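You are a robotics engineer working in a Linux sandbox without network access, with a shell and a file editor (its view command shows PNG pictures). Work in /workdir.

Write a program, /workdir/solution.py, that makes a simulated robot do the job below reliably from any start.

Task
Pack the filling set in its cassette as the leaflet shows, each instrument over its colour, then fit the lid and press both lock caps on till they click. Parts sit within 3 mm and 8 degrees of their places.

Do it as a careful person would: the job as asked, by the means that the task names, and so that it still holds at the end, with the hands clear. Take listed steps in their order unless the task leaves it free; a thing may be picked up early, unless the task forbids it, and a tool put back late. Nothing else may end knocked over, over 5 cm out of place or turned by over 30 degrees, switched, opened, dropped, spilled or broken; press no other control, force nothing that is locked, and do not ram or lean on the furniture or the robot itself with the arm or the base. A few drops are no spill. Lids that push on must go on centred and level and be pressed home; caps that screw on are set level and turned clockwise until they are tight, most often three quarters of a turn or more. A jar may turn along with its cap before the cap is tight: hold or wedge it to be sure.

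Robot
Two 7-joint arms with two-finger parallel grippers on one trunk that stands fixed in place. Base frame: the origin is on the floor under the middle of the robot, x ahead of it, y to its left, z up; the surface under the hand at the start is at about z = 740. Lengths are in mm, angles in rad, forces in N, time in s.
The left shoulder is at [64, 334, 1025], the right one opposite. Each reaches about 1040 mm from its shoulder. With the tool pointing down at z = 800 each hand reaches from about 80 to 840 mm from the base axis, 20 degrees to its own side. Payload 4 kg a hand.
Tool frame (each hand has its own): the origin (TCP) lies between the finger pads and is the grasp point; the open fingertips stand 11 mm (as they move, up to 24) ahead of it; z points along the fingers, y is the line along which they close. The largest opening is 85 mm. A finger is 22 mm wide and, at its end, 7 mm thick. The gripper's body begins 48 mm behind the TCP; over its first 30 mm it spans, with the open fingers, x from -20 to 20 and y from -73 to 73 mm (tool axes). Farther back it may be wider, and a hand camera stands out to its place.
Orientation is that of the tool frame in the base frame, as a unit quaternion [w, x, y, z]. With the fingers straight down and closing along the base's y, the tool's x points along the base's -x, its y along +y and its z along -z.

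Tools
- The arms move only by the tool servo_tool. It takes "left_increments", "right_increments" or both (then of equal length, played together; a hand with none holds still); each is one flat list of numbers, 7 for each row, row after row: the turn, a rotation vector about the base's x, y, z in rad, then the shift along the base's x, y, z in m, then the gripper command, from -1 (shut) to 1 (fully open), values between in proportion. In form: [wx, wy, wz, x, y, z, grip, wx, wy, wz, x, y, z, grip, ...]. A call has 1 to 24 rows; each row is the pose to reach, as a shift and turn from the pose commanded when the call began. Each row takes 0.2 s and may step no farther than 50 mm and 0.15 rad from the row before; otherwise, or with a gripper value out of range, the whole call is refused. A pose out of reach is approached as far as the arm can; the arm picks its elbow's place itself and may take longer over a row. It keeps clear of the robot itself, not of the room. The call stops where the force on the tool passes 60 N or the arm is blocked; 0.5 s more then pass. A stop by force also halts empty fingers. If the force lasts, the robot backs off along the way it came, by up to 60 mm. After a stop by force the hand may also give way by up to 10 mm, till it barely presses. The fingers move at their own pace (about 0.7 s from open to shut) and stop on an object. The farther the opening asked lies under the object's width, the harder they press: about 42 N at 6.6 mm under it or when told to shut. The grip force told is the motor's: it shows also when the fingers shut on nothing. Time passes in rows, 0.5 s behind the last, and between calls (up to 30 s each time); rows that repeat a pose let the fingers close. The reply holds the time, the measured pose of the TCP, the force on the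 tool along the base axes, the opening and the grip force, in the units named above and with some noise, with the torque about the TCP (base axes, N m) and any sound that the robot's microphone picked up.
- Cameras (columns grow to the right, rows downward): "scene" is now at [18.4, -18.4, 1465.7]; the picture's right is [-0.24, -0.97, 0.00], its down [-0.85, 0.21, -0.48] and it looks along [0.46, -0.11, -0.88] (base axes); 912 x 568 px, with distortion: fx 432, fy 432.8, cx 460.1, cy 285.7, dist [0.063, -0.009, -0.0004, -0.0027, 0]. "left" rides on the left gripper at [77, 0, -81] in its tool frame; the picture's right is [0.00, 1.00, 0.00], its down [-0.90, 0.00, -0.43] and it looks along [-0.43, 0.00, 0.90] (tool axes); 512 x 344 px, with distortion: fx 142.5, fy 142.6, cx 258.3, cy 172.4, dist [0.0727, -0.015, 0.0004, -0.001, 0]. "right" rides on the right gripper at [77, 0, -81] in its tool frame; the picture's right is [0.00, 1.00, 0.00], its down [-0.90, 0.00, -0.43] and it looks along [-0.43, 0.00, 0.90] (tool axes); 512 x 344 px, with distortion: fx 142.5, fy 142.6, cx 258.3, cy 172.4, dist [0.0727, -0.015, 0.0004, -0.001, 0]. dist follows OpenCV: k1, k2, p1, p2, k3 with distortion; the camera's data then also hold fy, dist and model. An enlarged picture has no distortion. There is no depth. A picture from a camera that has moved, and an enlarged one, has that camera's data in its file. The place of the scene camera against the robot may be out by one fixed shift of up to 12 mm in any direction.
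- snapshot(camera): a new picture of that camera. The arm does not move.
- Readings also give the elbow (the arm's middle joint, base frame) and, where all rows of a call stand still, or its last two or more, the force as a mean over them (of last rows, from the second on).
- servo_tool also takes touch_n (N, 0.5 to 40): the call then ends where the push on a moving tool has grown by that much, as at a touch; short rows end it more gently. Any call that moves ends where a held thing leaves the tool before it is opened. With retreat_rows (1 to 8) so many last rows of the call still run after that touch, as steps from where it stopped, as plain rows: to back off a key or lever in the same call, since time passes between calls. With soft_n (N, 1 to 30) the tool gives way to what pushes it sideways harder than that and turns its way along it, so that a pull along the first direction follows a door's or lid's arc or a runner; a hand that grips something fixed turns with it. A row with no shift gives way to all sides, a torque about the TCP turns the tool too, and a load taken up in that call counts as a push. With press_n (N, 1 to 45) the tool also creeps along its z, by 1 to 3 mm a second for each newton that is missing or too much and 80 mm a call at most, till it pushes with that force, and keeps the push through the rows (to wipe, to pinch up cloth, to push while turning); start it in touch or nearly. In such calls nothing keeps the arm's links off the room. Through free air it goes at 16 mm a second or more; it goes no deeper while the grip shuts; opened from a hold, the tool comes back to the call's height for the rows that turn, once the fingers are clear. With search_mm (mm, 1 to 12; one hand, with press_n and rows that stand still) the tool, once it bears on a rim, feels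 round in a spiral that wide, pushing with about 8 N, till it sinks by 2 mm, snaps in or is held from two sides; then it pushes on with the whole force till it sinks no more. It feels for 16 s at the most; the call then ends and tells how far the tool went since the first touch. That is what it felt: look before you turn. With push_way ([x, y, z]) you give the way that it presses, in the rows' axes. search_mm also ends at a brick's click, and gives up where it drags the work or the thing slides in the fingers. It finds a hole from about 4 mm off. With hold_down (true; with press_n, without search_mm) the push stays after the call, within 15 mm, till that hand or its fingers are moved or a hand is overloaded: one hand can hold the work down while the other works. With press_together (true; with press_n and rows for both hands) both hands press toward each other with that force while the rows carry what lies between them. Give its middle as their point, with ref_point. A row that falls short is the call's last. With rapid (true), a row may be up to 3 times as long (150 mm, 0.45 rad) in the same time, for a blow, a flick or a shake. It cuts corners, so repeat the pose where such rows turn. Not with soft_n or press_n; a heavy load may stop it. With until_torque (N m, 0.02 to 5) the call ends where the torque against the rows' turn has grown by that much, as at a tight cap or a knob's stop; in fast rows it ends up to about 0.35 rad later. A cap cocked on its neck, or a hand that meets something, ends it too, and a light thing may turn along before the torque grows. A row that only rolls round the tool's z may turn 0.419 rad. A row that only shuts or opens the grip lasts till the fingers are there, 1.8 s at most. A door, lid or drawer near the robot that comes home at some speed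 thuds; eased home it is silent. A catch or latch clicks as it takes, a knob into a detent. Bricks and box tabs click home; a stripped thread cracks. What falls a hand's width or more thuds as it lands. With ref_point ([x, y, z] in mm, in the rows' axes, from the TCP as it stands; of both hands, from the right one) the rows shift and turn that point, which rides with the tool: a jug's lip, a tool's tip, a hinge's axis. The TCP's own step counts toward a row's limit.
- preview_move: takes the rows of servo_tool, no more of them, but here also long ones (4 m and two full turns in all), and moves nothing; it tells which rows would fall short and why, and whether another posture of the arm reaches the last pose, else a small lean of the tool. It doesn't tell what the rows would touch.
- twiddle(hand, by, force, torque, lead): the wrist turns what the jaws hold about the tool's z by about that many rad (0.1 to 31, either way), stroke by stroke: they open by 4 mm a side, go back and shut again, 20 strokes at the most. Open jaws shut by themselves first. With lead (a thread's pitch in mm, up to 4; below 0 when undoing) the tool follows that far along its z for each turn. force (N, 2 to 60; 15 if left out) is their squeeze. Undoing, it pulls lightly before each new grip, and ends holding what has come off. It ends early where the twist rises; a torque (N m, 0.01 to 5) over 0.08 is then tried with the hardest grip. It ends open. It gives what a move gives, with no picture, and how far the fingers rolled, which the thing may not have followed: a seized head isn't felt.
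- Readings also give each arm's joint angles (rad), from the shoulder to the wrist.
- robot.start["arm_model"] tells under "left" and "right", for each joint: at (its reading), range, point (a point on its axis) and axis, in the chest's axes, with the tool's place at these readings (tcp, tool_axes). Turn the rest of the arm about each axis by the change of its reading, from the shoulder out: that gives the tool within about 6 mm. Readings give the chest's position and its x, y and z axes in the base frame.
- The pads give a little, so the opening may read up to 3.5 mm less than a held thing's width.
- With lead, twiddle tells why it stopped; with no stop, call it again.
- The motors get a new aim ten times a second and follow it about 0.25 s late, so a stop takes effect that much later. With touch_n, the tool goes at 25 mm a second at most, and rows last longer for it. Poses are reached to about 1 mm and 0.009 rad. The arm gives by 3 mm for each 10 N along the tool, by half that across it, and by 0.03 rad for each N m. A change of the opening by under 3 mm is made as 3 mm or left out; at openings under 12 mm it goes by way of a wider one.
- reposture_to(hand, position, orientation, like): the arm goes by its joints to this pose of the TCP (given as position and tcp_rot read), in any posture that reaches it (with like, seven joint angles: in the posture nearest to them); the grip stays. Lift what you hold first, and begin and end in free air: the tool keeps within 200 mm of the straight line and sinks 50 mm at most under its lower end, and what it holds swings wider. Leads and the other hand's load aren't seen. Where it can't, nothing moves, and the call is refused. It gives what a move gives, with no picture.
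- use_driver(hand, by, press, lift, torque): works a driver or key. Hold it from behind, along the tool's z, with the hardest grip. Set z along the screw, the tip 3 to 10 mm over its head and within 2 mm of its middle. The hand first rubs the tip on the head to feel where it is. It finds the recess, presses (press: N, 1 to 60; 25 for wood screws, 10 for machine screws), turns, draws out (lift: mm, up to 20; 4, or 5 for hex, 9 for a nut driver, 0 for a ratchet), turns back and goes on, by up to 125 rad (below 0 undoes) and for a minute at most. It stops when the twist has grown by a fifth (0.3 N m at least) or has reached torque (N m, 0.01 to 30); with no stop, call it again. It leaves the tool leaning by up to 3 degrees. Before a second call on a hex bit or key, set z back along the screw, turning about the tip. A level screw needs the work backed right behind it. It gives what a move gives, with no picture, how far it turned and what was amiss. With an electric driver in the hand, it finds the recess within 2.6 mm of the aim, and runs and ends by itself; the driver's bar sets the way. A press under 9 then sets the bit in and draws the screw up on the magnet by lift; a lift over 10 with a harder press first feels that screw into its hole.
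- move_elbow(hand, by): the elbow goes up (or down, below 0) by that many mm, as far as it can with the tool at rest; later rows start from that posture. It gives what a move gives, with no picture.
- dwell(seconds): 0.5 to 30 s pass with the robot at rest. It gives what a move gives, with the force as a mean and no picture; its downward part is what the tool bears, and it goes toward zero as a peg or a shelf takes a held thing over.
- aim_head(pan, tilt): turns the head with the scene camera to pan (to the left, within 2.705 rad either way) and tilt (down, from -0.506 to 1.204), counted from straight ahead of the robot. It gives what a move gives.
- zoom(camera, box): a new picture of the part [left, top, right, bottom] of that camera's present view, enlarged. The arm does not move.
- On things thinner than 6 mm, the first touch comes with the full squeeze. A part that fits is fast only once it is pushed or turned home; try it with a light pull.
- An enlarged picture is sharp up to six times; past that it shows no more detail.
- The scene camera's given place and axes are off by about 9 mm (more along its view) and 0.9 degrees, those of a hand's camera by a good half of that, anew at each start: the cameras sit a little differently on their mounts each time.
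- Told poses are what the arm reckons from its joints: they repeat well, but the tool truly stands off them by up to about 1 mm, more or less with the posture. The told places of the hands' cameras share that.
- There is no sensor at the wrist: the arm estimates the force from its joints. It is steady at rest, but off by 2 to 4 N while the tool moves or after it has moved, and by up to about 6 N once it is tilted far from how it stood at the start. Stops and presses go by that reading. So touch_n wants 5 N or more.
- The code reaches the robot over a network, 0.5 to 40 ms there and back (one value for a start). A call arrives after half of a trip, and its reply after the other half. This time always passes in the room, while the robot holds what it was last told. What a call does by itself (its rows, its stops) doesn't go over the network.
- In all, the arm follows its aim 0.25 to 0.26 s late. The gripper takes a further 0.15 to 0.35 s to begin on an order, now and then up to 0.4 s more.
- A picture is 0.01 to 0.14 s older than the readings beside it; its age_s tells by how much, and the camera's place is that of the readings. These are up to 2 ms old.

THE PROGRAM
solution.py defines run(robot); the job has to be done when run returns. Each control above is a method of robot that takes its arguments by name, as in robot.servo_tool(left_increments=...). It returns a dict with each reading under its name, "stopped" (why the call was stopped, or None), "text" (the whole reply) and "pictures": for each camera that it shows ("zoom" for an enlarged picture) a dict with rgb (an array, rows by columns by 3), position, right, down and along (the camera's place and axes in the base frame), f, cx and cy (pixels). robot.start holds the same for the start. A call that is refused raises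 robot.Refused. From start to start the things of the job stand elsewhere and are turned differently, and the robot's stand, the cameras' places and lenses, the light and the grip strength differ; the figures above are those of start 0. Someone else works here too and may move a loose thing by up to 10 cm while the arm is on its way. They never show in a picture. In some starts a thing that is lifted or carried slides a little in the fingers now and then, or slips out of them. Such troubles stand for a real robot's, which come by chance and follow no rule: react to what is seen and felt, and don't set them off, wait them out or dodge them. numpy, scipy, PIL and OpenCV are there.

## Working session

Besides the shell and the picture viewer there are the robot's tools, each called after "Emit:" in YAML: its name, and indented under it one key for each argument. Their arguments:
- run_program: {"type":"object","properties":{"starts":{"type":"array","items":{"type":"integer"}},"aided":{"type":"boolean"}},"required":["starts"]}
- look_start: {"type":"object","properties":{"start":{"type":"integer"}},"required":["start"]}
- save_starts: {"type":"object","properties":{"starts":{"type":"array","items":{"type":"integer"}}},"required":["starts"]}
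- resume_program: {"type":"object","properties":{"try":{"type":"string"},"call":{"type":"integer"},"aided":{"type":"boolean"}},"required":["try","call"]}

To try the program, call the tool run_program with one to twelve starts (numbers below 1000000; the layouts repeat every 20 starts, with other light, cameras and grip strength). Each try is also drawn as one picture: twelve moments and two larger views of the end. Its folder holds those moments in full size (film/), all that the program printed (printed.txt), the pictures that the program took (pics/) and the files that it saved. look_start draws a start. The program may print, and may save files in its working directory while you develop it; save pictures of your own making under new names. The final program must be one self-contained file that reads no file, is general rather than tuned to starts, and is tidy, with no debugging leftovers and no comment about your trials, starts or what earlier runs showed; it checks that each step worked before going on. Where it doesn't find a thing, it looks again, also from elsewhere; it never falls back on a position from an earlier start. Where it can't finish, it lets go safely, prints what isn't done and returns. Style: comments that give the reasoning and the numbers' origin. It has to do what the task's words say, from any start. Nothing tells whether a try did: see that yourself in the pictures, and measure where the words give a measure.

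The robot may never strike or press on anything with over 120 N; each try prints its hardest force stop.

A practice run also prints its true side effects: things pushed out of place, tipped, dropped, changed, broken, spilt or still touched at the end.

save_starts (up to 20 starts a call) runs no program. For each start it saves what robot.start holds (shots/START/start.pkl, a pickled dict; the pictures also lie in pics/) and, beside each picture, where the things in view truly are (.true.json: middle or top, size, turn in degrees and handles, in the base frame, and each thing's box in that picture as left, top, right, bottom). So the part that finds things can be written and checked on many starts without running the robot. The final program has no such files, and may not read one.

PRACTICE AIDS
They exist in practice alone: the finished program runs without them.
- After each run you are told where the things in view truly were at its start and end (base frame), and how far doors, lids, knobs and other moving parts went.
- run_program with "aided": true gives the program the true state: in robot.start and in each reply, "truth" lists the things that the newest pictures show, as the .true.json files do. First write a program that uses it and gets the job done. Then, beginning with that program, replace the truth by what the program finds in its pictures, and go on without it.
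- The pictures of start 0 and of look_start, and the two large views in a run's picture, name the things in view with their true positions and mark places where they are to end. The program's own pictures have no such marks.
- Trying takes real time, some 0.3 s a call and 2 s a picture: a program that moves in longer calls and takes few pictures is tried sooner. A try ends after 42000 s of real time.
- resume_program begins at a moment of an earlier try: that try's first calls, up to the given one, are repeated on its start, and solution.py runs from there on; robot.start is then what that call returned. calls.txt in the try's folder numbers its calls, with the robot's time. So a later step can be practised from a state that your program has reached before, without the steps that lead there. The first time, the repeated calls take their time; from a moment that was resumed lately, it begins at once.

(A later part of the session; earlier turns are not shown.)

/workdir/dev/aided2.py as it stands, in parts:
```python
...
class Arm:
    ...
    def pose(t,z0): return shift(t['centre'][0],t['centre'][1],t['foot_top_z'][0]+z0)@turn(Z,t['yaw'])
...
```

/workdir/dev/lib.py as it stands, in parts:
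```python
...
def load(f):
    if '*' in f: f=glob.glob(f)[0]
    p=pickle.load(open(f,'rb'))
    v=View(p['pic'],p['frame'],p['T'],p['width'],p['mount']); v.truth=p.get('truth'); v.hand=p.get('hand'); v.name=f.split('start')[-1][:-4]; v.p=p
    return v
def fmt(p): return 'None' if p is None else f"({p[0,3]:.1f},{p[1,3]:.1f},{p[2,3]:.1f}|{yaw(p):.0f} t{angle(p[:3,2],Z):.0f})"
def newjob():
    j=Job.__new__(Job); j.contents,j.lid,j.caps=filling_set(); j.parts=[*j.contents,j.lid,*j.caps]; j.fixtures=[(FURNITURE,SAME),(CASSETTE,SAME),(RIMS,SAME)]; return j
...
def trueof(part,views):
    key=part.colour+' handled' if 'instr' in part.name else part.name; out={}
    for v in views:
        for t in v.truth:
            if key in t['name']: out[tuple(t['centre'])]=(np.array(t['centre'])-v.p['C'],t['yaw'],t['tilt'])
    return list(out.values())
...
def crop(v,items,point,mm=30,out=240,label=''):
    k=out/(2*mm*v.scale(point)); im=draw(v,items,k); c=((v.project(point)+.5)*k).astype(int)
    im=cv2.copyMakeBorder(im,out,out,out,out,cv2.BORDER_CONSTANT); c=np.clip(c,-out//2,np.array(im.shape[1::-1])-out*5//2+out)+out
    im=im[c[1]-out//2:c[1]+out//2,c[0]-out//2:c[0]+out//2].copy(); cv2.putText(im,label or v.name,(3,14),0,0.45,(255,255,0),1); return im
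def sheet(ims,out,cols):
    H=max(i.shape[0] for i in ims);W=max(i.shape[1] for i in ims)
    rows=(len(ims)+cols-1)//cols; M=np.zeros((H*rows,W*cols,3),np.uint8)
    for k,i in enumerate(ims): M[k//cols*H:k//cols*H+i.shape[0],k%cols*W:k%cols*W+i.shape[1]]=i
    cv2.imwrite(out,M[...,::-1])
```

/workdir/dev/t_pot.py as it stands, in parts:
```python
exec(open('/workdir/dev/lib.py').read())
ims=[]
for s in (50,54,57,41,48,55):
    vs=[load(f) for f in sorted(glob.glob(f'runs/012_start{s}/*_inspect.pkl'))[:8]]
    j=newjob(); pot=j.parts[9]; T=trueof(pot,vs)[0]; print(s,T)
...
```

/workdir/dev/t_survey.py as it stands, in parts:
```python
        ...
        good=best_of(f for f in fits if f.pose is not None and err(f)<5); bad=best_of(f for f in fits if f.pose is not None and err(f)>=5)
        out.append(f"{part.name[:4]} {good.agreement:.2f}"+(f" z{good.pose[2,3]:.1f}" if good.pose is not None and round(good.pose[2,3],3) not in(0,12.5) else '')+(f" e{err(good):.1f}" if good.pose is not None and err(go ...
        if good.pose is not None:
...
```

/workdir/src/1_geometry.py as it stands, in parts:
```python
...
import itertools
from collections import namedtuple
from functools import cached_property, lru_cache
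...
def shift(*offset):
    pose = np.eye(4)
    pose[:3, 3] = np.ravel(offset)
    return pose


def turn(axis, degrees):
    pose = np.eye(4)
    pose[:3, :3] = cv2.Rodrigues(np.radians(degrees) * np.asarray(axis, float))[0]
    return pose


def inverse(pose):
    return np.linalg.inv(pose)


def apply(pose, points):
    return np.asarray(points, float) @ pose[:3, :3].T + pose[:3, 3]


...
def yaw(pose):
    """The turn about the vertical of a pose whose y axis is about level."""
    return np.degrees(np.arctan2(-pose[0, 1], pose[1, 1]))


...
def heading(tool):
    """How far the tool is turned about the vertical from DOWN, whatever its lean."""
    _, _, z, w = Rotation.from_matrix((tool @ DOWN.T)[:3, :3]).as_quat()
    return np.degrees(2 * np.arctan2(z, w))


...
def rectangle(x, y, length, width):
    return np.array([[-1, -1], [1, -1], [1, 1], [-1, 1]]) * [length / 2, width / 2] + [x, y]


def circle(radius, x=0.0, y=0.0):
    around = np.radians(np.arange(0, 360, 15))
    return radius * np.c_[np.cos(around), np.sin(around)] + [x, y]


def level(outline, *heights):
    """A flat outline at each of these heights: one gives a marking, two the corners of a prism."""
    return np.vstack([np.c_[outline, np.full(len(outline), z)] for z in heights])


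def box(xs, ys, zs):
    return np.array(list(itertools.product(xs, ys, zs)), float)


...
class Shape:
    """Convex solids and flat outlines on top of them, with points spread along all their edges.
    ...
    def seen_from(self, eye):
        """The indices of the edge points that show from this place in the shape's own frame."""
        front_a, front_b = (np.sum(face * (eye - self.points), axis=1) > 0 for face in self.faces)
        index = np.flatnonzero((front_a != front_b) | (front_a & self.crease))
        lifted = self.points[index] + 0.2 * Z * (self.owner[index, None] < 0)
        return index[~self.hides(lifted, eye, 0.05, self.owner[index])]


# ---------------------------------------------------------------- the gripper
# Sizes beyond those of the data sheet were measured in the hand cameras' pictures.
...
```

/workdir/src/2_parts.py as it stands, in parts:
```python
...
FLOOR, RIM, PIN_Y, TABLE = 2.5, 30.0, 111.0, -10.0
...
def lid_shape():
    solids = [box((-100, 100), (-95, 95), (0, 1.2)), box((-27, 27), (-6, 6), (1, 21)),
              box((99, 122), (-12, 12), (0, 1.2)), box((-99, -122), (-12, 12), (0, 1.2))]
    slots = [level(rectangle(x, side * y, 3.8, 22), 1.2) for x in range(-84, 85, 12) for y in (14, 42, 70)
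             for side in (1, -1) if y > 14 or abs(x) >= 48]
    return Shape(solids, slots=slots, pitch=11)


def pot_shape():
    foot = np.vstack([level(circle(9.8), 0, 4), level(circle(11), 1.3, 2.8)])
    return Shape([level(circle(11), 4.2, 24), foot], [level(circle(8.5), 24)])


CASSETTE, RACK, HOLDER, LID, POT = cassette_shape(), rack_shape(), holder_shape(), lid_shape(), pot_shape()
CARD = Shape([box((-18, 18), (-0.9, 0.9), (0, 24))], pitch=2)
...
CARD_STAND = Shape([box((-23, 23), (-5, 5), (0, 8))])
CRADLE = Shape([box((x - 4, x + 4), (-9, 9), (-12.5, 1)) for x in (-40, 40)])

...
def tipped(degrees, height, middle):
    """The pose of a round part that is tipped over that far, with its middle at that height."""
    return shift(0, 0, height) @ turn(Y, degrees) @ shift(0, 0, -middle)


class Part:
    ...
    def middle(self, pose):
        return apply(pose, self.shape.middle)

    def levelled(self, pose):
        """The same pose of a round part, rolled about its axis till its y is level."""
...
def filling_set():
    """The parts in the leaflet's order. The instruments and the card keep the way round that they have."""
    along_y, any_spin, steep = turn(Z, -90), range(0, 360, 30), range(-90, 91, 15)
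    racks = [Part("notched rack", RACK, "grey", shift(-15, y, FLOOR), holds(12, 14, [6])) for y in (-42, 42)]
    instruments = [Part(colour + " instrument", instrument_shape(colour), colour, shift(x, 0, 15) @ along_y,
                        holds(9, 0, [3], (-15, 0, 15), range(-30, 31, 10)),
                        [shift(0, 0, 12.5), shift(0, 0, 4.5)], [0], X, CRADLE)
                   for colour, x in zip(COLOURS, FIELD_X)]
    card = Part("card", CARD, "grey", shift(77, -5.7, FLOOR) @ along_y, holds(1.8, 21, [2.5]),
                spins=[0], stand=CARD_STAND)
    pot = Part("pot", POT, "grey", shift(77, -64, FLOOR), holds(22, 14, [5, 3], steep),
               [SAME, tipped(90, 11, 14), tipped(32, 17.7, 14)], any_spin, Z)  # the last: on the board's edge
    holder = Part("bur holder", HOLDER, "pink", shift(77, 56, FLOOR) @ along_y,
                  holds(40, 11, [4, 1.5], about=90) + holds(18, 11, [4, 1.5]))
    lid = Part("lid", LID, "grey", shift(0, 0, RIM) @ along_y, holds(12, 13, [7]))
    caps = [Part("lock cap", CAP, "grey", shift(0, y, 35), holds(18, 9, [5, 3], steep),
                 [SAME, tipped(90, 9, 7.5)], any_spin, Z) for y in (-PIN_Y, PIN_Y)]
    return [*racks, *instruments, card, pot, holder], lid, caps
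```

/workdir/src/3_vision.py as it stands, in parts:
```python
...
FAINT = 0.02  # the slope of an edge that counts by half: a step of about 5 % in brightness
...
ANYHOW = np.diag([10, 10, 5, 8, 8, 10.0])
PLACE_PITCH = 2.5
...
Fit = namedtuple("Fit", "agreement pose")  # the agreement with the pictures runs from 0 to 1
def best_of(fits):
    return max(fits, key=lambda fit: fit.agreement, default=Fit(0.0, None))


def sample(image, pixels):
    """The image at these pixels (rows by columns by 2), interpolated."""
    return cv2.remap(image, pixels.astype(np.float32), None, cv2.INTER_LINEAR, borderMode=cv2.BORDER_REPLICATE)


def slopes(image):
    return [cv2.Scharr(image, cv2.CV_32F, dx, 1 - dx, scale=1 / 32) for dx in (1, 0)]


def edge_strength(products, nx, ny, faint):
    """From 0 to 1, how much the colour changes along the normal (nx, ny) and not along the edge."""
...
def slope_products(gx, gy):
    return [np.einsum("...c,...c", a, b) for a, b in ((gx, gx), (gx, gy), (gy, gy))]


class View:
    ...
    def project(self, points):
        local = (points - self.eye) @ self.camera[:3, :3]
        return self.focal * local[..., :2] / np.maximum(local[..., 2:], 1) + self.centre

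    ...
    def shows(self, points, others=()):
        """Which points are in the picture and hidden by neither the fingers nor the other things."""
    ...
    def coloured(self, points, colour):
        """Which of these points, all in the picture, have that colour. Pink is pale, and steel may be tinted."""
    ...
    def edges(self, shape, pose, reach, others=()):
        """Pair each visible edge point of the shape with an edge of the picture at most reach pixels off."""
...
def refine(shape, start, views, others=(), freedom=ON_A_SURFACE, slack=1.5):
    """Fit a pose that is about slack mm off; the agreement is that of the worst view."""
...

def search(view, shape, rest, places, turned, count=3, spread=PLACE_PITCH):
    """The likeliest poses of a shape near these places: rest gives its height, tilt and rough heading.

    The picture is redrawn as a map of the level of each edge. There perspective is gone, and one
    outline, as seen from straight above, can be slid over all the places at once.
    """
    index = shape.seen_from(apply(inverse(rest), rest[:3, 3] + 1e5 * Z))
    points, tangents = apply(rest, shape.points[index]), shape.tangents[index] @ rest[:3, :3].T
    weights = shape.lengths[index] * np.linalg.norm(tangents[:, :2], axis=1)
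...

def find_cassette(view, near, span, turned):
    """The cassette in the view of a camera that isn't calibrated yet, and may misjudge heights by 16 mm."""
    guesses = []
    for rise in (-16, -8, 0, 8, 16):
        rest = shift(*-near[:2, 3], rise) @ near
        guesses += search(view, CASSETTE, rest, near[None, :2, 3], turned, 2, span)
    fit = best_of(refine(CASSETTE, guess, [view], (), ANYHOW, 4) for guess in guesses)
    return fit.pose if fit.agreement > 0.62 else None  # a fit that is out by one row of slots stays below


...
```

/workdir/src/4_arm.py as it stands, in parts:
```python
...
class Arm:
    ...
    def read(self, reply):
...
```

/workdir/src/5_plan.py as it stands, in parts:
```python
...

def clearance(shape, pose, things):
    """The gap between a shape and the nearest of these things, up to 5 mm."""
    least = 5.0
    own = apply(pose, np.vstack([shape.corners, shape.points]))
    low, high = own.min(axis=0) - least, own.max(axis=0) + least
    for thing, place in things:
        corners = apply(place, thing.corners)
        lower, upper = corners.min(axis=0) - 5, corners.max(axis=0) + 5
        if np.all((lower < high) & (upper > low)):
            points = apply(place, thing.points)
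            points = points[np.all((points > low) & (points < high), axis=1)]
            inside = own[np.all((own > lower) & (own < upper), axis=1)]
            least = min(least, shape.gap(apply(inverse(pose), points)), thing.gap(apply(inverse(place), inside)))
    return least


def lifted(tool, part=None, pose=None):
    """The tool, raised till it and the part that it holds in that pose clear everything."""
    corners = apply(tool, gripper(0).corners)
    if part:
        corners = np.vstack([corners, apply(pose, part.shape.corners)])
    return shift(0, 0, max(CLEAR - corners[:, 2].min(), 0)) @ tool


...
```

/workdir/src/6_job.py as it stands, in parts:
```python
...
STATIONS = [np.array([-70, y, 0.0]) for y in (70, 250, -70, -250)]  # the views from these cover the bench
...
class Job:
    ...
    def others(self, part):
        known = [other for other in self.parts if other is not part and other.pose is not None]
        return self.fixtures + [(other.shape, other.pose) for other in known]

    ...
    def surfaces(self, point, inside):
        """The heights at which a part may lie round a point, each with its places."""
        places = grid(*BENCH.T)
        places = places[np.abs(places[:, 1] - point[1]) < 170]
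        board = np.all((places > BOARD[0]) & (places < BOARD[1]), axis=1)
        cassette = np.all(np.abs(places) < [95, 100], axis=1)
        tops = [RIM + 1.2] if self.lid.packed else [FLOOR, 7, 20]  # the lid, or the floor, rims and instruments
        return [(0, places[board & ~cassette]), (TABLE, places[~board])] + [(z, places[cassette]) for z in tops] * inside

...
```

View /workdir/pics/pot_views.png

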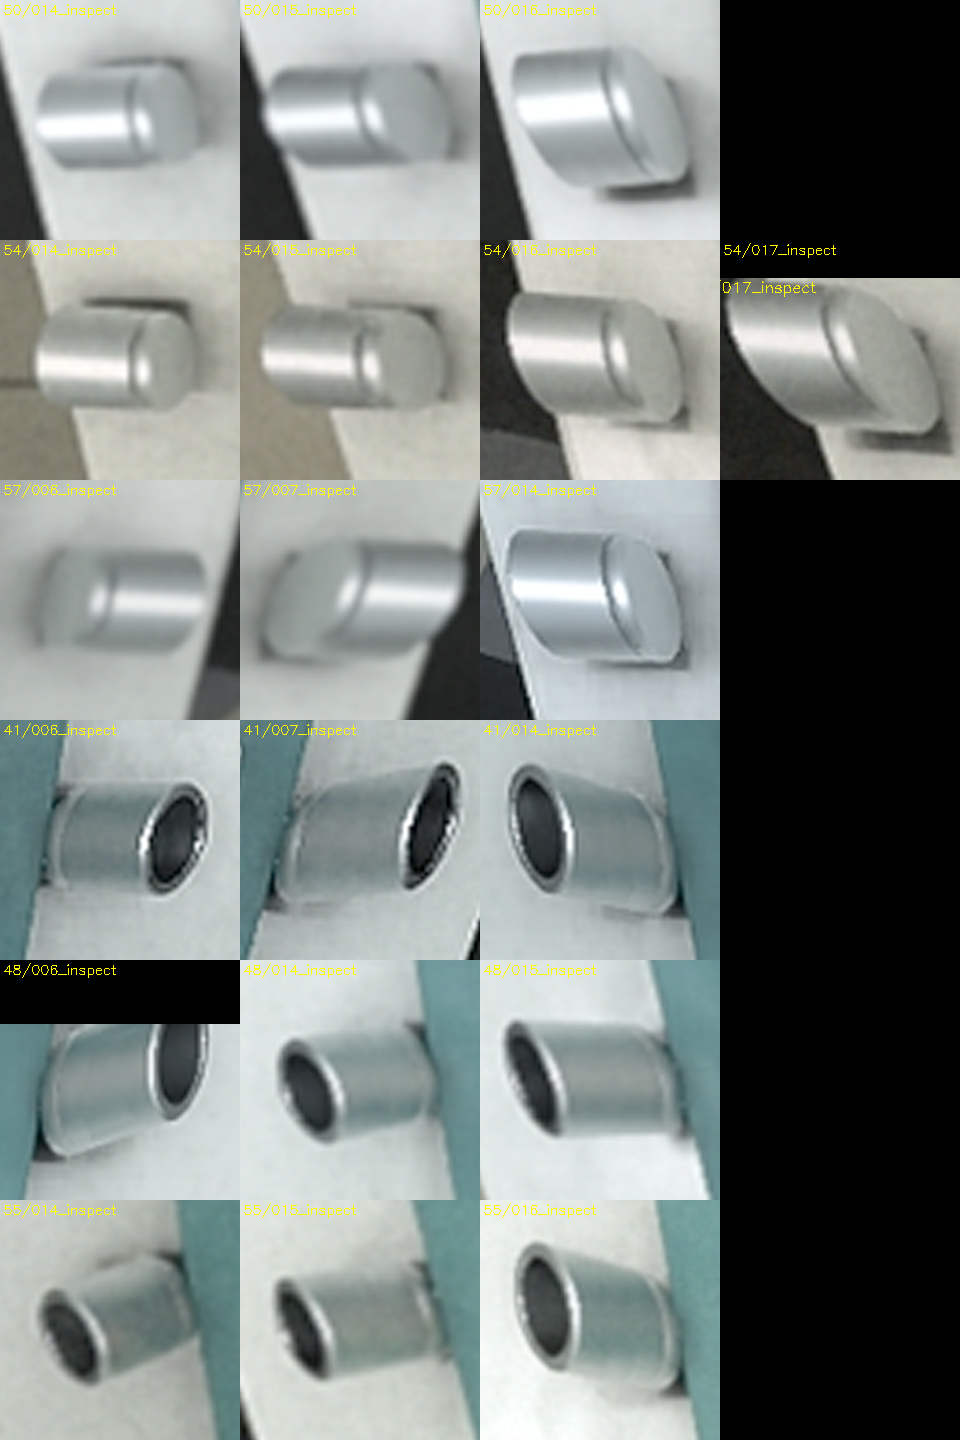

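```bash
cd /workdir && cat > dev/t_pot2.py <<'EOF'
exec(open('/workdir/dev/lib.py').read())
ims=[]
def variant(k):
    if k==0: return POT
    a=np.radians(np.arange(0,181,22.5))
    foot=np.vstack([level(circle(9+2*np.sin(t)),2-2*np.cos(t)) for t in a])
    if k==1: return Shape([level(circle(11),4.2,24),foot],[level(circle(8.5),24)])
for s in (50,54,57):
    vs=[load(f) for f in sorted(glob.glob(f'runs/012_start{s}/*_inspect.pkl'))[:8]]
    j=newjob(); pot=j.parts[9]; T=trueof(pot,vs)[0]
    pair=[vs[2*k:2*k+2] for k in range(4) if all(v.shows(T[0][None])[0] for v in vs[2*k:2*k+2])][0]
    for k in (0,1):
        sh=variant(k)
        fits=[refine(sh,shift(T[0][0]+dx,T[0][1],-10)@turn(Z,180+a)@tipped(90,11,14),pair,j.others(pot),slack=2) for a in(-10,0,10) for dx in (-2,0,2)]
        f=best_of(fits); print(s,k,round(f.agreement,2),fmt(f.pose),apply(f.pose,[0,0,12])-T[0])
        for v in pair:
            e=v.edges(sh,f.pose,1.5,j.others(pot))
            im=crop(v,[(sh,f.pose)],T[0],22,300); ims.append(im)
sheet(ims,'pics/pot_views.png',4)
EOF
OMP_NUM_THREADS=1 python dev/t_pot2.py
```

```text
50 0 0.36 (-235.8,-123.6,1.0|-176 t90) [0.2  0.55 0.  ]
50 1 0.47 (-235.7,-123.6,1.0|-176 t90) [0.35 0.56 0.  ]
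54 0 0.44 (-245.6,-150.2,1.0|178 t90) [-0.63  0.13  0.  ]
54 1 0.52 (-245.5,-150.2,1.0|178 t90) [-0.5   0.15  0.  ]
57 0 0.3 (-233.5,45.0,1.0|179 t90) [3.49 0.19 0.  ]
57 1 0.38 (-233.2,44.8,1.0|178 t90) [3.82 0.15 0.  ]
```

View /workdir/pics/pot_views.png

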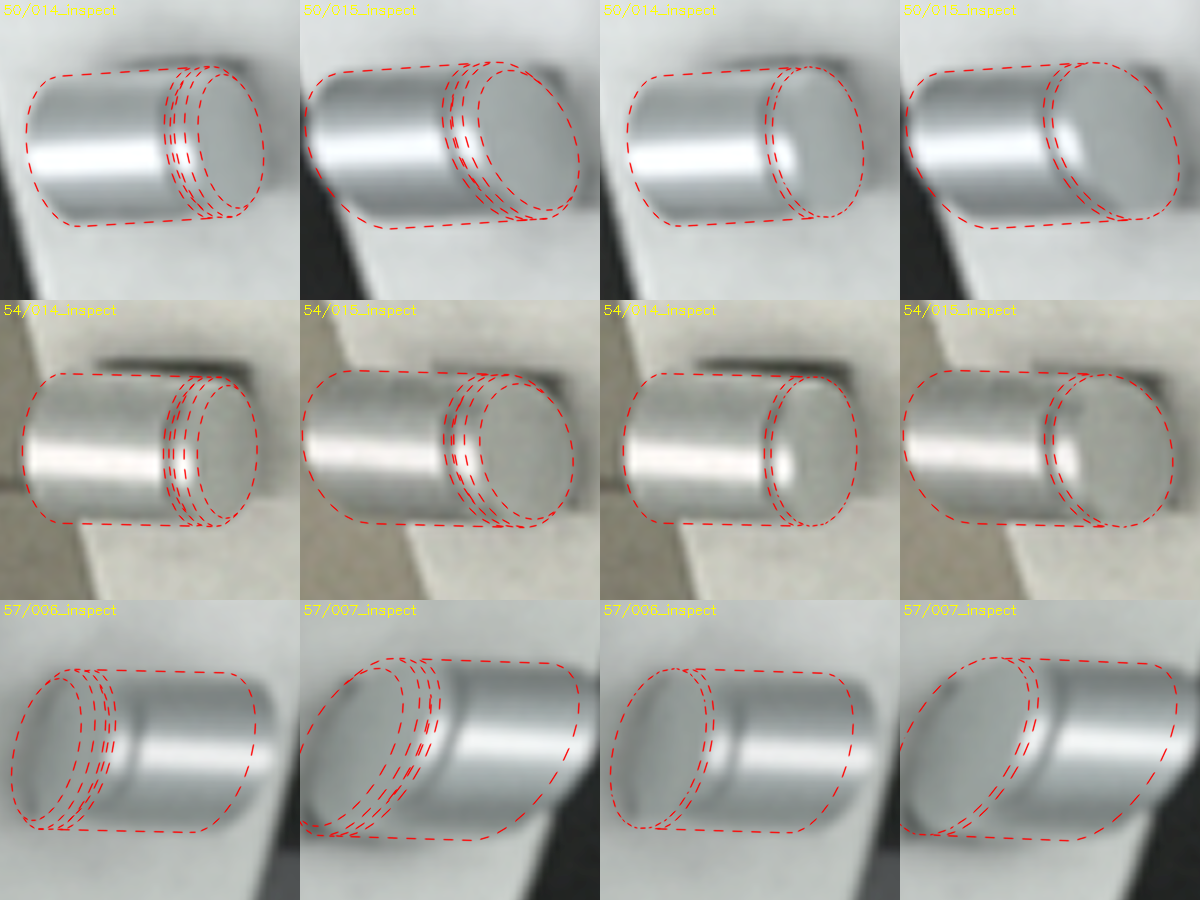

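```bash
cd /workdir && cat > dev/t_free.py <<'EOF'
exec(open('/workdir/dev/lib.py').read())
first=True
for d in sorted(glob.glob('runs/012_*')):
    vs=[load(f) for f in sorted(glob.glob(d+'/*_inspect.pkl'))[:8]]
    if len(vs)<8: continue
    if first:
        for t in {t['name']:t for v in vs for t in v.truth}.values(): print({k:t[k] for k in t if k in('name','centre','size','yaw','top','bottom')})
        first=False
    j=newjob(); out=[]
    for part in j.parts[2:8]+[j.lid,j.parts[8],j.parts[10],j.parts[0]]:
        c,y,t=trueof(part,vs)[0]
        for k in range(4):
            pair=vs[2*k:2*k+2]
            if all(v.shows(c[None])[0] for v in pair) and abs(c[1]-STATIONS[k][1])<100:
                f=best_of(refine(part.shape,shift(c[0],c[1]+dy,0)@turn(Z,y+a)@part.rests[0],pair,j.others(part),ANYHOW,3) for a in (0,90,180,270) for dy in ((-5,0,5) if 'instr' in part.name else (0,)))
                out.append(f"{part.name[:3]} {f.agreement:.2f} z{f.pose[2,3]:.1f}"); break
    print(d[-2:],' | '.join(out))
EOF
OMP_NUM_THREADS=1 python dev/t_free.py
```

```text
{'name': 'small bur holder', 'centre': [320.0, 125.0, 762.0], 'size': [40.0, 18.0, 25.0], 'yaw': 171.0}
{'name': 'small steel pot', 'centre': [243.0, 4.0, 756.0], 'size': [22.0, 22.0, 24.0], 'yaw': 150.0}
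{'name': 'indicator card', 'centre': [291.0, -100.0, 762.0], 'size': [36.0, 2.0, 24.0], 'yaw': -90.0}
{'name': 'notched rack', 'centre': [288.0, 20.0, 759.0], 'size': [12.0, 146.0, 19.0], 'yaw': 0.0}
{'name': 'red handled mirror', 'centre': [361.0, -291.0, 763.0], 'size': [138.0, 19.0, 9.0], 'yaw': -90.0}
{'name': 'orange handled probe', 'centre': [451.0, -290.0, 763.0], 'size': [137.0, 9.0, 9.0], 'yaw': -90.0}
{'name': 'yellow handled probe', 'centre': [540.0, -289.0, 763.0], 'size': [135.0, 12.0, 9.0], 'yaw': -90.0}
{'name': 'green handled excavator', 'centre': [316.0, -277.0, 763.0], 'size': [162.0, 9.0, 9.0], 'yaw': -90.0}
{'name': 'blue handled plugger', 'centre': [496.0, -277.0, 763.0], 'size': [160.0, 9.0, 9.0], 'yaw': -90.0}
{'name': 'purple handled burnisher', 'centre': [406.0, -277.0, 763.0], 'size': [157.0, 9.0, 9.0], 'yaw': -90.0}
{'name': 'slotted steel lid', 'centre': [470.0, 264.0, 760.0], 'size': [244.0, 190.0, 21.0], 'yaw': -92.0}
{'name': 'lock cap', 'centre': [281.0, 174.0, 757.0], 'size': [18.0, 18.0, 15.0], 'yaw': 37.0}
{'name': 'work board', 'centre': [416.0, -35.0, 751.0], 'size': [680.0, 320.0, 22.0], 'yaw': -90.0}
{'name': 'filling set cassette', 'centre': [474.0, -35.0, 771.0], 'size': [244.0, 190.0, 42.0], 'yaw': -90.0}
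{'name': 'orange t-shirt', 'centre': [725.0, 370.0, 779.0]}
{'name': 'linen tub', 'centre': [716.0, 360.0, 782.0], 'size': [300.0, 230.0, 85.0], 'yaw': -90.0}
41 red 0.56 z14.5 | ora 0.81 z13.1 | yel 0.83 z10.9 | gre 0.74 z14.9 | blu 0.77 z11.7 | pur 0.83 z13.4 | lid 0.90 z1.8 | car 0.72 z2.9 | bur 0.62 z-0.0 | not 0.70 z-0.4
43 red 0.56 z14.6 | ora 0.85 z13.7 | yel 0.85 z13.1 | gre 0.77 z15.4 | blu 0.81 z12.3 | pur 0.82 z14.7 | lid 0.86 z2.3 | car 0.81 z-0.1 | bur 0.50 z0.4 | not 0.59 z0.3
48 red 0.61 z15.4 | ora 0.86 z14.8 | yel 0.82 z13.8 | gre 0.75 z16.1 | blu 0.71 z13.7 | pur 0.81 z14.6 | lid 0.91 z1.5 | car 0.70 z2.5 | bur 0.65 z1.0 | not 0.65 z-1.5
50 red 0.86 z13.9 | ora 0.82 z14.3 | yel 0.80 z13.6 | gre 0.72 z17.0 | blu 0.78 z13.9 | pur 0.81 z14.2 | lid 0.91 z2.4 | car 0.75 z-0.5 | bur 0.62 z-1.5 | not 0.66 z-0.3
54 red 0.59 z12.7 | ora 0.80 z14.8 | yel 0.82 z13.8 | gre 0.74 z14.4 | blu 0.74 z13.4 | pur 0.80 z13.7 | lid 0.85 z2.0 | car 0.72 z0.5 | bur 0.57 z-0.7 | not 0.60 z-0.2
55 red 0.62 z14.4 | ora 0.84 z14.9 | yel 0.81 z14.1 | gre 0.73 z14.9 | blu 0.77 z13.3 | pur 0.82 z15.4 | lid 0.86 z2.4 | car 0.78 z-1.1 | bur 0.57 z-1.4 | not 0.58 z-1.4
57 red 0.57 z12.9 | ora 0.82 z13.2 | yel 0.83 z12.1 | gre 0.78 z13.2 | blu 0.80 z11.5 | pur 0.82 z13.8 | lid 0.84 z1.9 | car 0.75 z1.8 | bur 0.67 z-0.0 | not 0.59 z-0.6
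59 red 0.65 z13.6 | ora 0.82 z13.2 | yel 0.83 z12.8 | gre 0.77 z14.0 | blu 0.80 z12.2 | pur 0.82 z13.4 | lid 0.92 z2.0 | car 0.79 z-1.7 | bur 0.57 z-1.5 | not 0.69 z-0.2
```

```bash
cd /workdir && python - <<'EOF'
import re
def sub(f,a,b,n=1):
    s=open(f).read(); assert s.count(a)>=1,(f,a); open(f,'w').write(s.replace(a,b))
P='src/2_parts.py'
sub(P,'''    solids = [box((-100, 100), (-95, 95), (0, 1.2)), box((-27, 27), (-6, 6), (1, 21)),
              box((99, 122), (-12, 12), (0, 1.2)), box((-99, -122), (-12, 12), (0, 1.2))]
    slots = [level(rectangle(x, side * y, 3.8, 22), 1.2) for x in range(-84, 85, 12) for y in (14, 42, 70)''',
'''    solids = [box((-100, 100), (-95, 95), (0, 3)), box((-27, 27), (-6, 6), (2, 21)),
              box((99, 122), (-12, 12), (0, 3)), box((-99, -122), (-12, 12), (0, 3))]
    slots = [level(rectangle(x, side * y, 3.8, 22), 3) for x in range(-84, 85, 12) for y in (14, 42, 70)''')
sub(P,'''    foot = np.vstack([level(circle(9.8), 0, 4), level(circle(11), 1.3, 2.8)])
''','''    foot = np.vstack([level(circle(9 + 2 * np.sin(t)), 2 - 2 * np.cos(t)) for t in np.linspace(0, np.pi, 9)])
''')
sub(P,'[shift(0, 0, 12.5), shift(0, 0, 4.5)]','[shift(0, 0, 13), shift(0, 0, 4.5)]')
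sub(P,'(-9, 9), (-12.5, 1))','(-9, 9), (-13, 1))')
sub('src/6_job.py','[RIM + 1.2]','[RIM + 3]')

V='src/3_vision.py'
s=open(V).read()
a=s.index('def search('); b=s.index('def find_cassette(')
s=s[:a]+'''def search(views, shape, rest, places, turned, count, spread):
    """The likeliest poses of a shape near these places: rest gives its height, tilt and rough heading.

    The pictures are redrawn as a map of the level of each edge. There perspective is gone, and one
    outline, as seen from straight above, can be slid over all the places at once.
    """
    index = shape.seen_from(apply(inverse(rest), rest[:3, 3] + 1e5 * Z))
    points, tangents = apply(rest, shape.points[index]), shape.tangents[index] @ rest[:3, :3].T
    weights = shape.lengths[index] * np.linalg.norm(tangents[:, :2], axis=1)
    radius = np.linalg.norm(points[:, :2], axis=1).max()
    scale = min(view.scale(np.r_[np.median(places, axis=0), rest[2, 3]]) for view in views)
    cell = max(1.2 / scale, radius / 70, 0.4)
    border = int(radius / cell) + 2
    low = places.min(axis=0) - spread
    inner = ((places.max(axis=0) + spread - low) / cell).astype(int) + 1
    xs, ys = (low[k] + cell * np.arange(-border, inner[k] + border) for k in (0, 1))
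    ground = np.stack(np.meshgrid(xs, ys, [0.0], indexing="ij"), axis=-1)[:, :, 0]

    heights = np.round(points[:, 2] / 1.5) * 1.5
    maps = defaultdict(float)
    for view in views:
        tone = cv2.GaussianBlur(view.tone, (0, 0), 0.6 * cell * scale)
        for height in np.unique(heights):
            pixels = view.project(ground + height * Z)
            products = slope_products(*slopes(sample(tone, pixels))[::-1])
            hidden = sample(view.clear, pixels / 4) < 0.5
            for k, across in enumerate(np.radians(np.arange(0, 180, 22.5) + 90).astype(np.float32)):
                strength, _ = edge_strength(products, np.cos(across), np.sin(across), 1.5 * FAINT)
                strength[hidden] = 0.25  # neither for nor against
                maps[height, k] += strength / len(views)

    best, best_turn = np.zeros(inner, np.float32), np.zeros(inner)
    step = np.degrees(2 * cell / radius)
    for about in step * np.arange(-(turned // step), turned // step + 1):
        cells = np.round(apply(turn(Z, about), points)[:, :2] / cell).astype(int) + border
        directions = np.round((np.degrees(np.arctan2(tangents[:, 1], tangents[:, 0])) + about) / 22.5) % 8
        score = np.zeros(inner, np.float32)
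        for (i, j), height, k, weight in zip(cells, heights, directions, weights):
            cv2.scaleAdd(maps[height, k][i:i + inner[0], j:j + inner[1]], weight, score, score)
        best_turn[score > best] = about
        best = np.maximum(best, score)

    allowed = np.zeros(inner, np.uint8)
    allowed[tuple(((places - low) / cell).astype(int).T)] = 1
    best *= cv2.dilate(allowed, np.ones((int(2 * spread / cell) | 1,) * 2, np.uint8))
    poses = []
    while len(poses) < count and best.max() > 0.2 * weights.sum():
        i, j = np.unravel_index(best.argmax(), best.shape)
        poses.append(shift(*(low + cell * np.array([i, j])), 0) @ turn(Z, best_turn[i, j]) @ rest)
        cv2.circle(best, (int(j), int(i)), int(min(radius / 5, 7) / cell), 0, -1)
    return poses


def follow(shape, pose, view, others=(), span=6.0):
    """The best fit at the same height, within span mm and a few degrees of a pose."""
    rest = shift(*-pose[:2, 3], 0) @ pose
    guesses = [pose, *search([view], shape, rest, pose[None, :2, 3], 4, 2, span)]
    return best_of(refine(shape, guess, [view], others) for guess in guesses)


def spot(part, views, others, surfaces):
    """The best fit of a part anywhere in a pair of views; surfaces are pairs of a height and its places."""
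    def judged(fit, handicap=0.0):
        """The fit, marked down where the part's body would be of the wrong colour."""
        core = apply(fit.pose, part.shape.core)
        right = np.concatenate([view.coloured(core[view.shows(core, others)], part.colour) for view in views])
        return Fit(fit.agreement * min(1, 2 * right.sum() / max(len(right), 1)) - handicap, fit.pose)

    fits = []
    before = turn(Z, yaw(part.seat if part.pose is None else part.pose))
    for (height, places), rest in itertools.product(surfaces, part.rests):
        rest = shift(0, 0, height) @ before @ rest
        middles = level(places, part.middle(rest)[2])
        for view in views:
            middles = middles[view.shows(middles)]
        middles = middles[np.any([view.coloured(middles, part.colour) for view in views], axis=0)]
        middles = middles[views[0].shows(middles, others)]
        if len(middles):
            turned = 90 if part.axis is not Z else 0 if rest[2, 2] > 0.999 else 180
            guesses = search(views, part.shape, rest, middles[:, :2], turned, 6,
                             max(PLACE_PITCH, part.shape.radius / 6))
            fits += [judged(refine(part.shape, guess, views, others, slack=2)) for guess in guesses]
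    # A part may also lie askew, but then it touches something. More freedom always fits a little better.
    fits.sort(key=lambda fit: -fit.agreement)
    askew = [refine(part.shape, fit.pose, views, others, ANYHOW, 3) for fit in fits[:3]]
    return best_of(fits + [judged(fit, 0.1) for fit in askew if abs(clearance(part.shape, fit.pose, others)) < 2])


'''+s[b:]
s=s.replace('guesses += search(view, CASSETTE','guesses += search([view], CASSETTE')
open(V,'w').write(s)
sub('src/1_geometry.py','from collections import namedtuple','from collections import defaultdict, namedtuple')
# move clearance to geometry
s=open('src/5_plan.py').read(); a=s.index('def clearance('); b=s.index('def lifted('); c=s[a:b]; open('src/5_plan.py','w').write(s[:a]+s[b:])
sub('src/1_geometry.py','# ---------------------------------------------------------------- the gripper',c+'# ---------------------------------------------------------------- the gripper')
EOF
sed -i 's/not in(0,12.5)/not in(0,13)/; s/bad.agreement>.38/bad.agreement>.36/' dev/t_survey.py
export OMP_NUM_THREADS=1; python dev/t_survey.py runs/012_start{41,43,48,50} > /tmp/a.txt & python dev/t_survey.py runs/012_start{54,55,57,59} > /tmp/b.txt; wait; cat /tmp/a.txt /tmp/b.txt
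```

```text
41 red  0.80 | oran 0.81 | yell 0.81 | gree 0.57 | blue 0.62 | purp 0.74 | bur  0.64 | lid 0.90 | notc 0.70 [0.43 (-136.2,30.9,0.0|-90 t0)] | notc 0.70 [0.41 (-185.6,29.8,2.4|91 t2)] | card 0.77 [0.53 (-10.8,304.6,0.0|-92 t0)] | pot 0.54 z-4.2 [0.38 (-113.1,-324.2,5.8|73 t32)] | lock 0.76 [0.36 (-140.1,-9.4,9.0|1 t90)] | lock 0.76 [0.36 (-140.1,-9.4,9.0|1 t90)] 86s
43 red  0.79 | oran 0.82 | yell 0.85 | gree 0.65 | blue 0.67 | purp 0.71 | bur  0.58 | lid 0.89 | notc 0.58 [0.50 (-135.9,31.2,0.0|-90 t0)] | notc 0.56 | card 0.81 [0.51 (-53.0,327.6,0.0|-0 t0)] | pot 0.67 z-0.8 e1.7 [0.43 (-183.8,230.9,5.8|-56 t32)] | lock 0.71 [0.39 (-102.5,-268.6,9.0|-178 t90)] | lock 0.66 [0.39 (-102.5,-268.6,9.0|-178 t90)] 86s
48 red  0.78 | oran 0.77 | yell 0.80 | gree 0.59 | blue 0.65 | purp 0.69 | bur  0.57 | lid 0.92 | notc 0.67 [0.47 (-136.0,31.3,0.0|-90 t0)] | notc 0.67 [0.48 (-136.0,31.3,0.0|-90 t0)] | card 0.75 [0.50 (-95.2,327.4,0.0|-180 t0)] | pot 0.62 z-2.4 [0.45 (-172.8,207.1,5.8|-58 t32)] | lock 0.73 [0.50 (-102.9,-268.0,9.0|-180 t90)] | lock 0.66 [0.50 (-102.9,-268.0,9.0|-180 t90)] 88s
50 red  0.80 | oran 0.77 | yell 0.80 e1.7 | gree 0.56 | blue 0.63 | purp 0.71 | bur  0.61 | lid 0.90 | notc 0.67 [0.42 (-136.0,31.1,0.0|-90 t0)] | notc 0.66 [0.40 (-185.9,31.0,0.0|-90 t0)] | card 0.72 [0.57 (-85.7,328.5,0.0|-0 t0)] | pot 0.42 z1.9 e2.3 [0.42 (-184.6,201.5,5.8|-57 t32)] | lock 0.75 [0.49 (-102.2,-268.6,9.0|179 t90)] | lock 0.73 [0.49 (-102.2,-268.6,9.0|179 t90)] 76s
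54 red  0.80 | oran 0.78 | yell 0.81 | gree 0.60 | blue 0.65 | purp 0.68 | bur  0.57 | lid 0.89 | notc 0.60 [0.50 (-186.2,31.1,0.0|-90 t0)] | notc 0.60 [0.50 (-136.3,31.1,0.0|90 t0)] | card 0.80 [0.57 (-95.1,327.9,0.0|-0 t0)] | pot 0.43 z-10.0 e1.6 [0.43 (124.9,188.0,1.0|-92 t90)] | lock 0.67 [0.47 (-103.0,-270.8,9.0|-179 t90)] | lock 0.63 [0.47 (-103.0,-270.8,9.0|-179 t90)] 86s
55 red  0.79 | oran 0.78 | yell 0.80 | gree 0.59 | blue 0.61 | purp 0.70 | bur  0.56 | lid 0.88 | notc 0.58 [0.50 (-135.9,30.9,0.0|-90 t0)] | notc 0.58 | card 0.00 [0.52 (-90.4,327.4,0.0|-180 t0)] | pot 0.57 z-3.8 [0.44 (-178.6,224.7,5.8|-55 t32)] | lock 0.73 [0.42 (-173.1,-56.2,9.0|177 t90)] | lock 0.63 [0.42 (-173.1,-56.2,9.0|177 t90)] 88s
57 red  0.82 | oran 0.83 | yell 0.83 | gree 0.66 | blue 0.64 | purp 0.71 | bur  0.56 z-0.6 | lid 0.88 | notc 0.60 z0.5 | notc 0.56 [0.50 (-186.1,31.2,0.0|-90 t0)] | card 0.81 [0.49 (-81.7,327.8,0.0|-0 t0)] | pot 0.42 z-10.0 [0.40 (-113.5,-323.8,5.8|71 t32)] | lock 0.67 [0.53 (-237.8,41.4,-10.0|-2 t0)] | lock 0.66 [0.53 (-237.8,41.4,-10.0|-2 t0)] 88s
59 red  0.79 | oran 0.82 | yell 0.82 e1.8 | gree 0.66 | blue 0.62 | purp 0.73 | bur  0.57 | lid 0.91 | notc 0.70 [0.49 (-136.0,30.9,0.0|-90 t0)] | notc 0.68 [0.48 (-185.9,30.9,0.0|90 t0)] | card 0.76 [0.52 (-23.8,254.4,0.0|-5 t0)] | pot 0.71 z-0.2 [0.50 (-196.1,219.3,3.4|12 t18)] | lock 0.76 [0.46 (-102.6,-269.5,9.0|-179 t90)] | lock 0.70 [0.46 (-102.6,-269.5,9.0|-179 t90)] 82s
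```

```bash
cd /workdir && cat > dev/t_card.py <<'EOF'
exec(open('/workdir/dev/lib.py').read())
ims=[]
for s in (55,41):
    vs=[load(f) for f in sorted(glob.glob(f'runs/012_start{s}/*_inspect.pkl'))[:8]]
    j=newjob(); card=j.parts[8]; c,y,_=trueof(card,vs)[0]; print(c,y)
    for k in range(4):
        pair=vs[2*k:2*k+2]
        if all(v.shows(c[None])[0] for v in pair):
            f=best_of(refine(CARD,shift(c[0],c[1],0)@turn(Z,y+a),pair,j.others(card),slack=2) for a in (0,90)); print(k,f.agreement,fmt(f.pose))
            g=spot(card,pair,j.others(card),j.surfaces(STATIONS[k],False)); print('  spot',g.agreement,fmt(g.pose))
            for v in pair: ims.append(crop(v,[(CARD,f.pose),(CARD_STAND,f.pose,(0,0,255))],c,36,300))
ims=ims[:4]
vs=[load(f) for f in sorted(glob.glob(f'runs/012_start50/*_inspect.pkl'))[:8]]
part=j.parts[5]; g=spot(part,vs[6:],j.others(part),j.surfaces(STATIONS[3],False)); print(g.agreement,fmt(g.pose))
sheet(ims,'pics/a.png',4)
sheet([crop(v,[(part.shape,g.pose)],g.pose[:3,3],95,600) for v in vs[6:]],'pics/b.png',2)
a,b=cv2.imread('pics/a.png'),cv2.imread('pics/b.png'); cv2.imwrite('pics/a.png',np.vstack([a,b]))
EOF
OMP_NUM_THREADS=1 python dev/t_card.py
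```

```text
[-183.  -65.   12.] -90.0
2 0.7315098583713994 (-182.8,-65.0,0.0|-90 t0)
  spot 0.7320286430072984 (-182.8,-65.0,0.0|-90 t0)
[-183.  -65.   12.] -90.0
2 0.7651572978639282 (-183.4,-65.0,0.0|-90 t0)
  spot 0.7696601118165028 (-183.4,-65.0,0.0|-90 t0)
0.5569962102793166 (-157.8,-242.6,13.0|-90 t0)
```

View /workdir/pics/a.png

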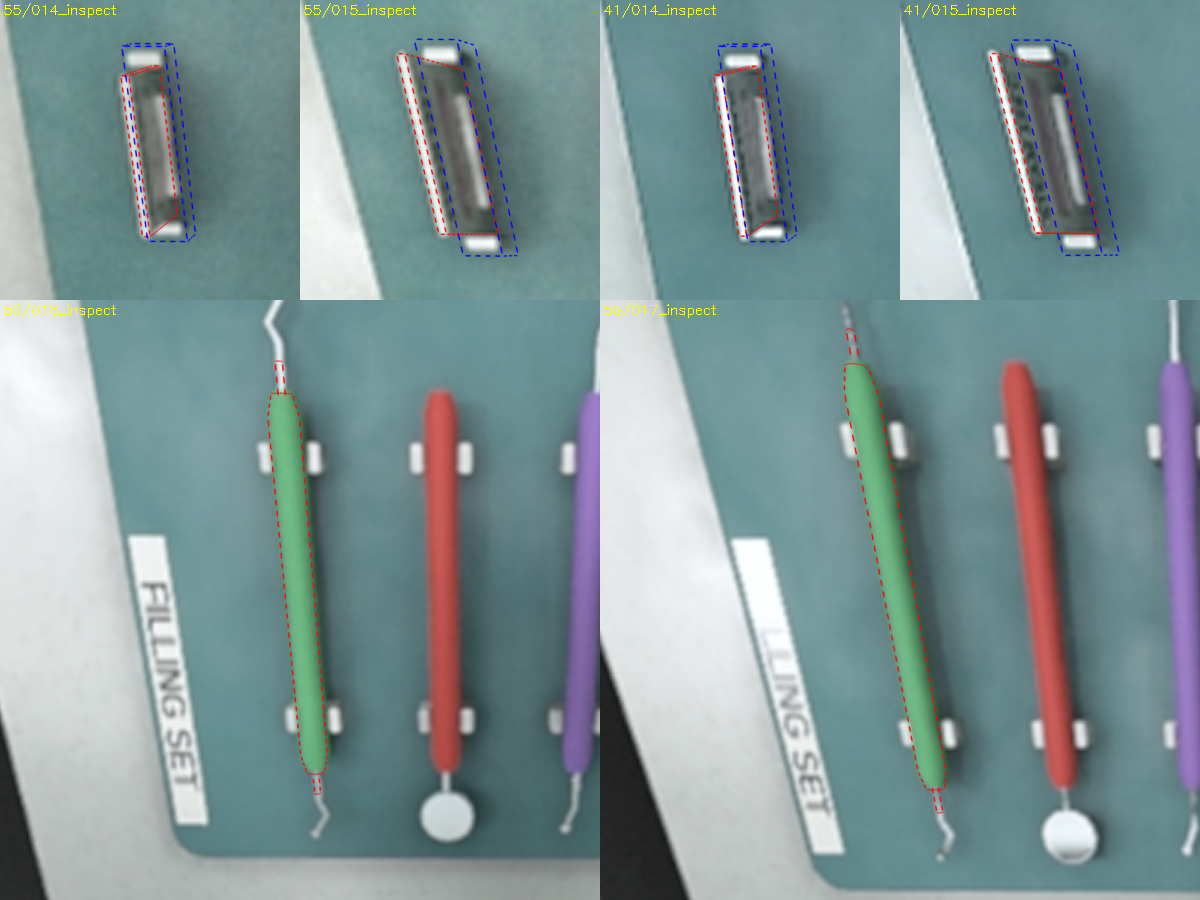

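```bash
cd /workdir && cat > dev/t_card.py <<'EOF'
exec(open('/workdir/dev/lib.py').read())
s=55
vs=[load(f) for f in sorted(glob.glob(f'runs/012_start{s}/*_inspect.pkl'))[:8]]
j=newjob(); card=j.parts[8]; print(trueof(card,vs))
for p in (j.parts[0],j.parts[1],j.parts[10]):
    k=0 if 'rack' in p.name else 2
    g=spot(p,vs[2*k:2*k+2],j.others(p),j.surfaces(STATIONS[k],False)); p.pose=g.pose; print(p.name,g.agreement,fmt(g.pose),trueof(p,vs))
_s=search
def search(*a):
    r=_s(*a); print([fmt(p) for p in r],len(a[3])); return r
g=spot(card,vs[4:6],j.others(card),j.surfaces(STATIONS[2],False)); print('  spot',g.agreement,fmt(g.pose))
EOF
OMP_NUM_THREADS=1 python dev/t_card.py
```

```text
[(array([-183.,  -65.,   12.]), -90.0, 0)]
notched rack 0.5843301024839253 (-135.5,55.1,0.0|90 t0) [(array([-136.,   55.,    9.]), 0.0, 0), (array([-182.,   84.,    9.]), 173.0, 0)]
notched rack 0.5772489535158112 (-181.4,84.0,0.0|83 t0) [(array([-136.,   55.,    9.]), 0.0, 0), (array([-182.,   84.,    9.]), 173.0, 0)]
bur holder 0.5563014552918498 (-132.9,-65.1,0.0|-90 t0) [(array([-133.,  -65.,   12.]), -90.0, 0)]
['(-183.0,-65.7,0.0|-90 t0)', '(-95.3,8.2,0.0|-90 t0)', '(-95.3,3.2,0.0|-90 t0)', '(-95.3,-53.2,0.0|-90 t0)', '(-95.3,-1.8,0.0|-90 t0)', '(-95.3,-57.0,0.0|-90 t0)'] 1329
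['(117.2,-13.0,-10.0|-90 t0)', '(117.2,-19.7,-10.0|-90 t0)', '(117.2,-23.8,-10.0|-90 t0)', '(110.5,-125.0,-10.0|-90 t0)', '(117.2,-7.6,-10.0|-90 t0)', '(110.5,-121.0,-10.0|-90 t0)'] 2820
  spot 0.7237023544203871 (-182.8,-65.0,0.0|-90 t0)
```

```bash
cd /workdir && cat > dev/t_card.py <<'EOF'
exec(open('/workdir/dev/lib.py').read())
s=55
vs=[load(f) for f in sorted(glob.glob(f'runs/012_start{s}/*_inspect.pkl'))[:8]]
j=newjob(); card=j.parts[8]
for p in j.parts[2:8]:
    k=3
    g=spot(p,vs[2*k:2*k+2],j.others(p),j.surfaces(STATIONS[k],False)); p.pose=p.levelled(g.pose); j.fixtures.append((p.stand,p.pose)); print(p.name,g.agreement,fmt(g.pose))
_s=search
def search(*a):
    r=_s(*a); print([fmt(p) for p in r],len(a[3])); return r
_r=refine
def refine(*a,**k):
    r=_r(*a,**k); print('   ',fmt(a[1]),round(r.agreement,2),fmt(r.pose)); return r
g=spot(card,vs[4:6],j.others(card),j.surfaces(STATIONS[2],False)); print('  spot',g.agreement,fmt(g.pose))
EOF
OMP_NUM_THREADS=1 python dev/t_card.py
```

```text
red instrument 0.7931896155636525 (-112.9,-242.1,13.0|-90 t0)
orange instrument 0.7762280792538648 (-22.9,-241.6,13.0|-90 t0)
yellow instrument 0.7981768601168036 (67.3,-241.6,13.0|-90 t0)
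green instrument 0.5857332115736222 (-158.2,-242.4,13.0|-90 t0)
blue instrument 0.6129072292265113 (22.2,-241.8,13.0|-90 t0)
purple instrument 0.6955501753591578 (-68.0,-242.4,13.0|-90 t0)
['(-183.1,-65.3,0.0|-90 t0)', '(-94.7,8.6,0.0|-90 t0)', '(-94.7,4.9,0.0|-90 t0)', '(-94.7,1.3,0.0|-90 t0)', '(-94.7,-2.3,0.0|-90 t0)', '(-94.7,-6.0,0.0|-90 t0)'] 1491
    (-183.1,-65.3,0.0|-90 t0) 0.73 (-182.8,-65.0,0.0|-90 t0)
    (-94.7,8.6,0.0|-90 t0) 0.0 (-94.7,8.6,0.0|-90 t0)
    (-94.7,4.9,0.0|-90 t0) 0.0 (-94.7,4.9,0.0|-90 t0)
    (-94.7,1.3,0.0|-90 t0) 0.0 (-94.7,1.3,0.0|-90 t0)
    (-94.7,-2.3,0.0|-90 t0) 0.0 (-94.7,-2.3,0.0|-90 t0)
    (-94.7,-6.0,0.0|-90 t0) 0.0 (-94.7,-6.0,0.0|-90 t0)
['(117.2,-13.0,-10.0|-90 t0)', '(117.2,-19.7,-10.0|-90 t0)', '(117.2,-23.8,-10.0|-90 t0)', '(110.5,-125.0,-10.0|-90 t0)', '(117.2,-7.6,-10.0|-90 t0)', '(110.5,-121.0,-10.0|-90 t0)'] 2820
    (117.2,-13.0,-10.0|-90 t0) 0.18 (117.3,-13.4,-10.0|-92 t0)
    (117.2,-19.7,-10.0|-90 t0) 0.25 (117.0,-19.3,-10.0|-91 t0)
    (117.2,-23.8,-10.0|-90 t0) 0.2 (117.0,-24.0,-10.0|-91 t0)
    (110.5,-125.0,-10.0|-90 t0) 0.37 (111.6,-124.0,-10.0|-91 t0)
    (117.2,-7.6,-10.0|-90 t0) 0.18 (117.4,-7.8,-10.0|-91 t0)
    (110.5,-121.0,-10.0|-90 t0) 0.43 (111.9,-117.2,-10.0|-91 t0)
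    (-182.8,-65.0,0.0|-90 t0) 0.79 (-185.5,-65.0,-1.1|-90 t5)
    (111.9,-117.2,-10.0|-91 t0) 0.54 (108.6,-113.5,-15.2|-80 t22)
    (111.6,-124.0,-10.0|-91 t0) 0.54 (99.7,-117.0,-8.4|-92 t38)
  spot 0.7322143637542738 (-182.8,-65.0,0.0|-90 t0)
```

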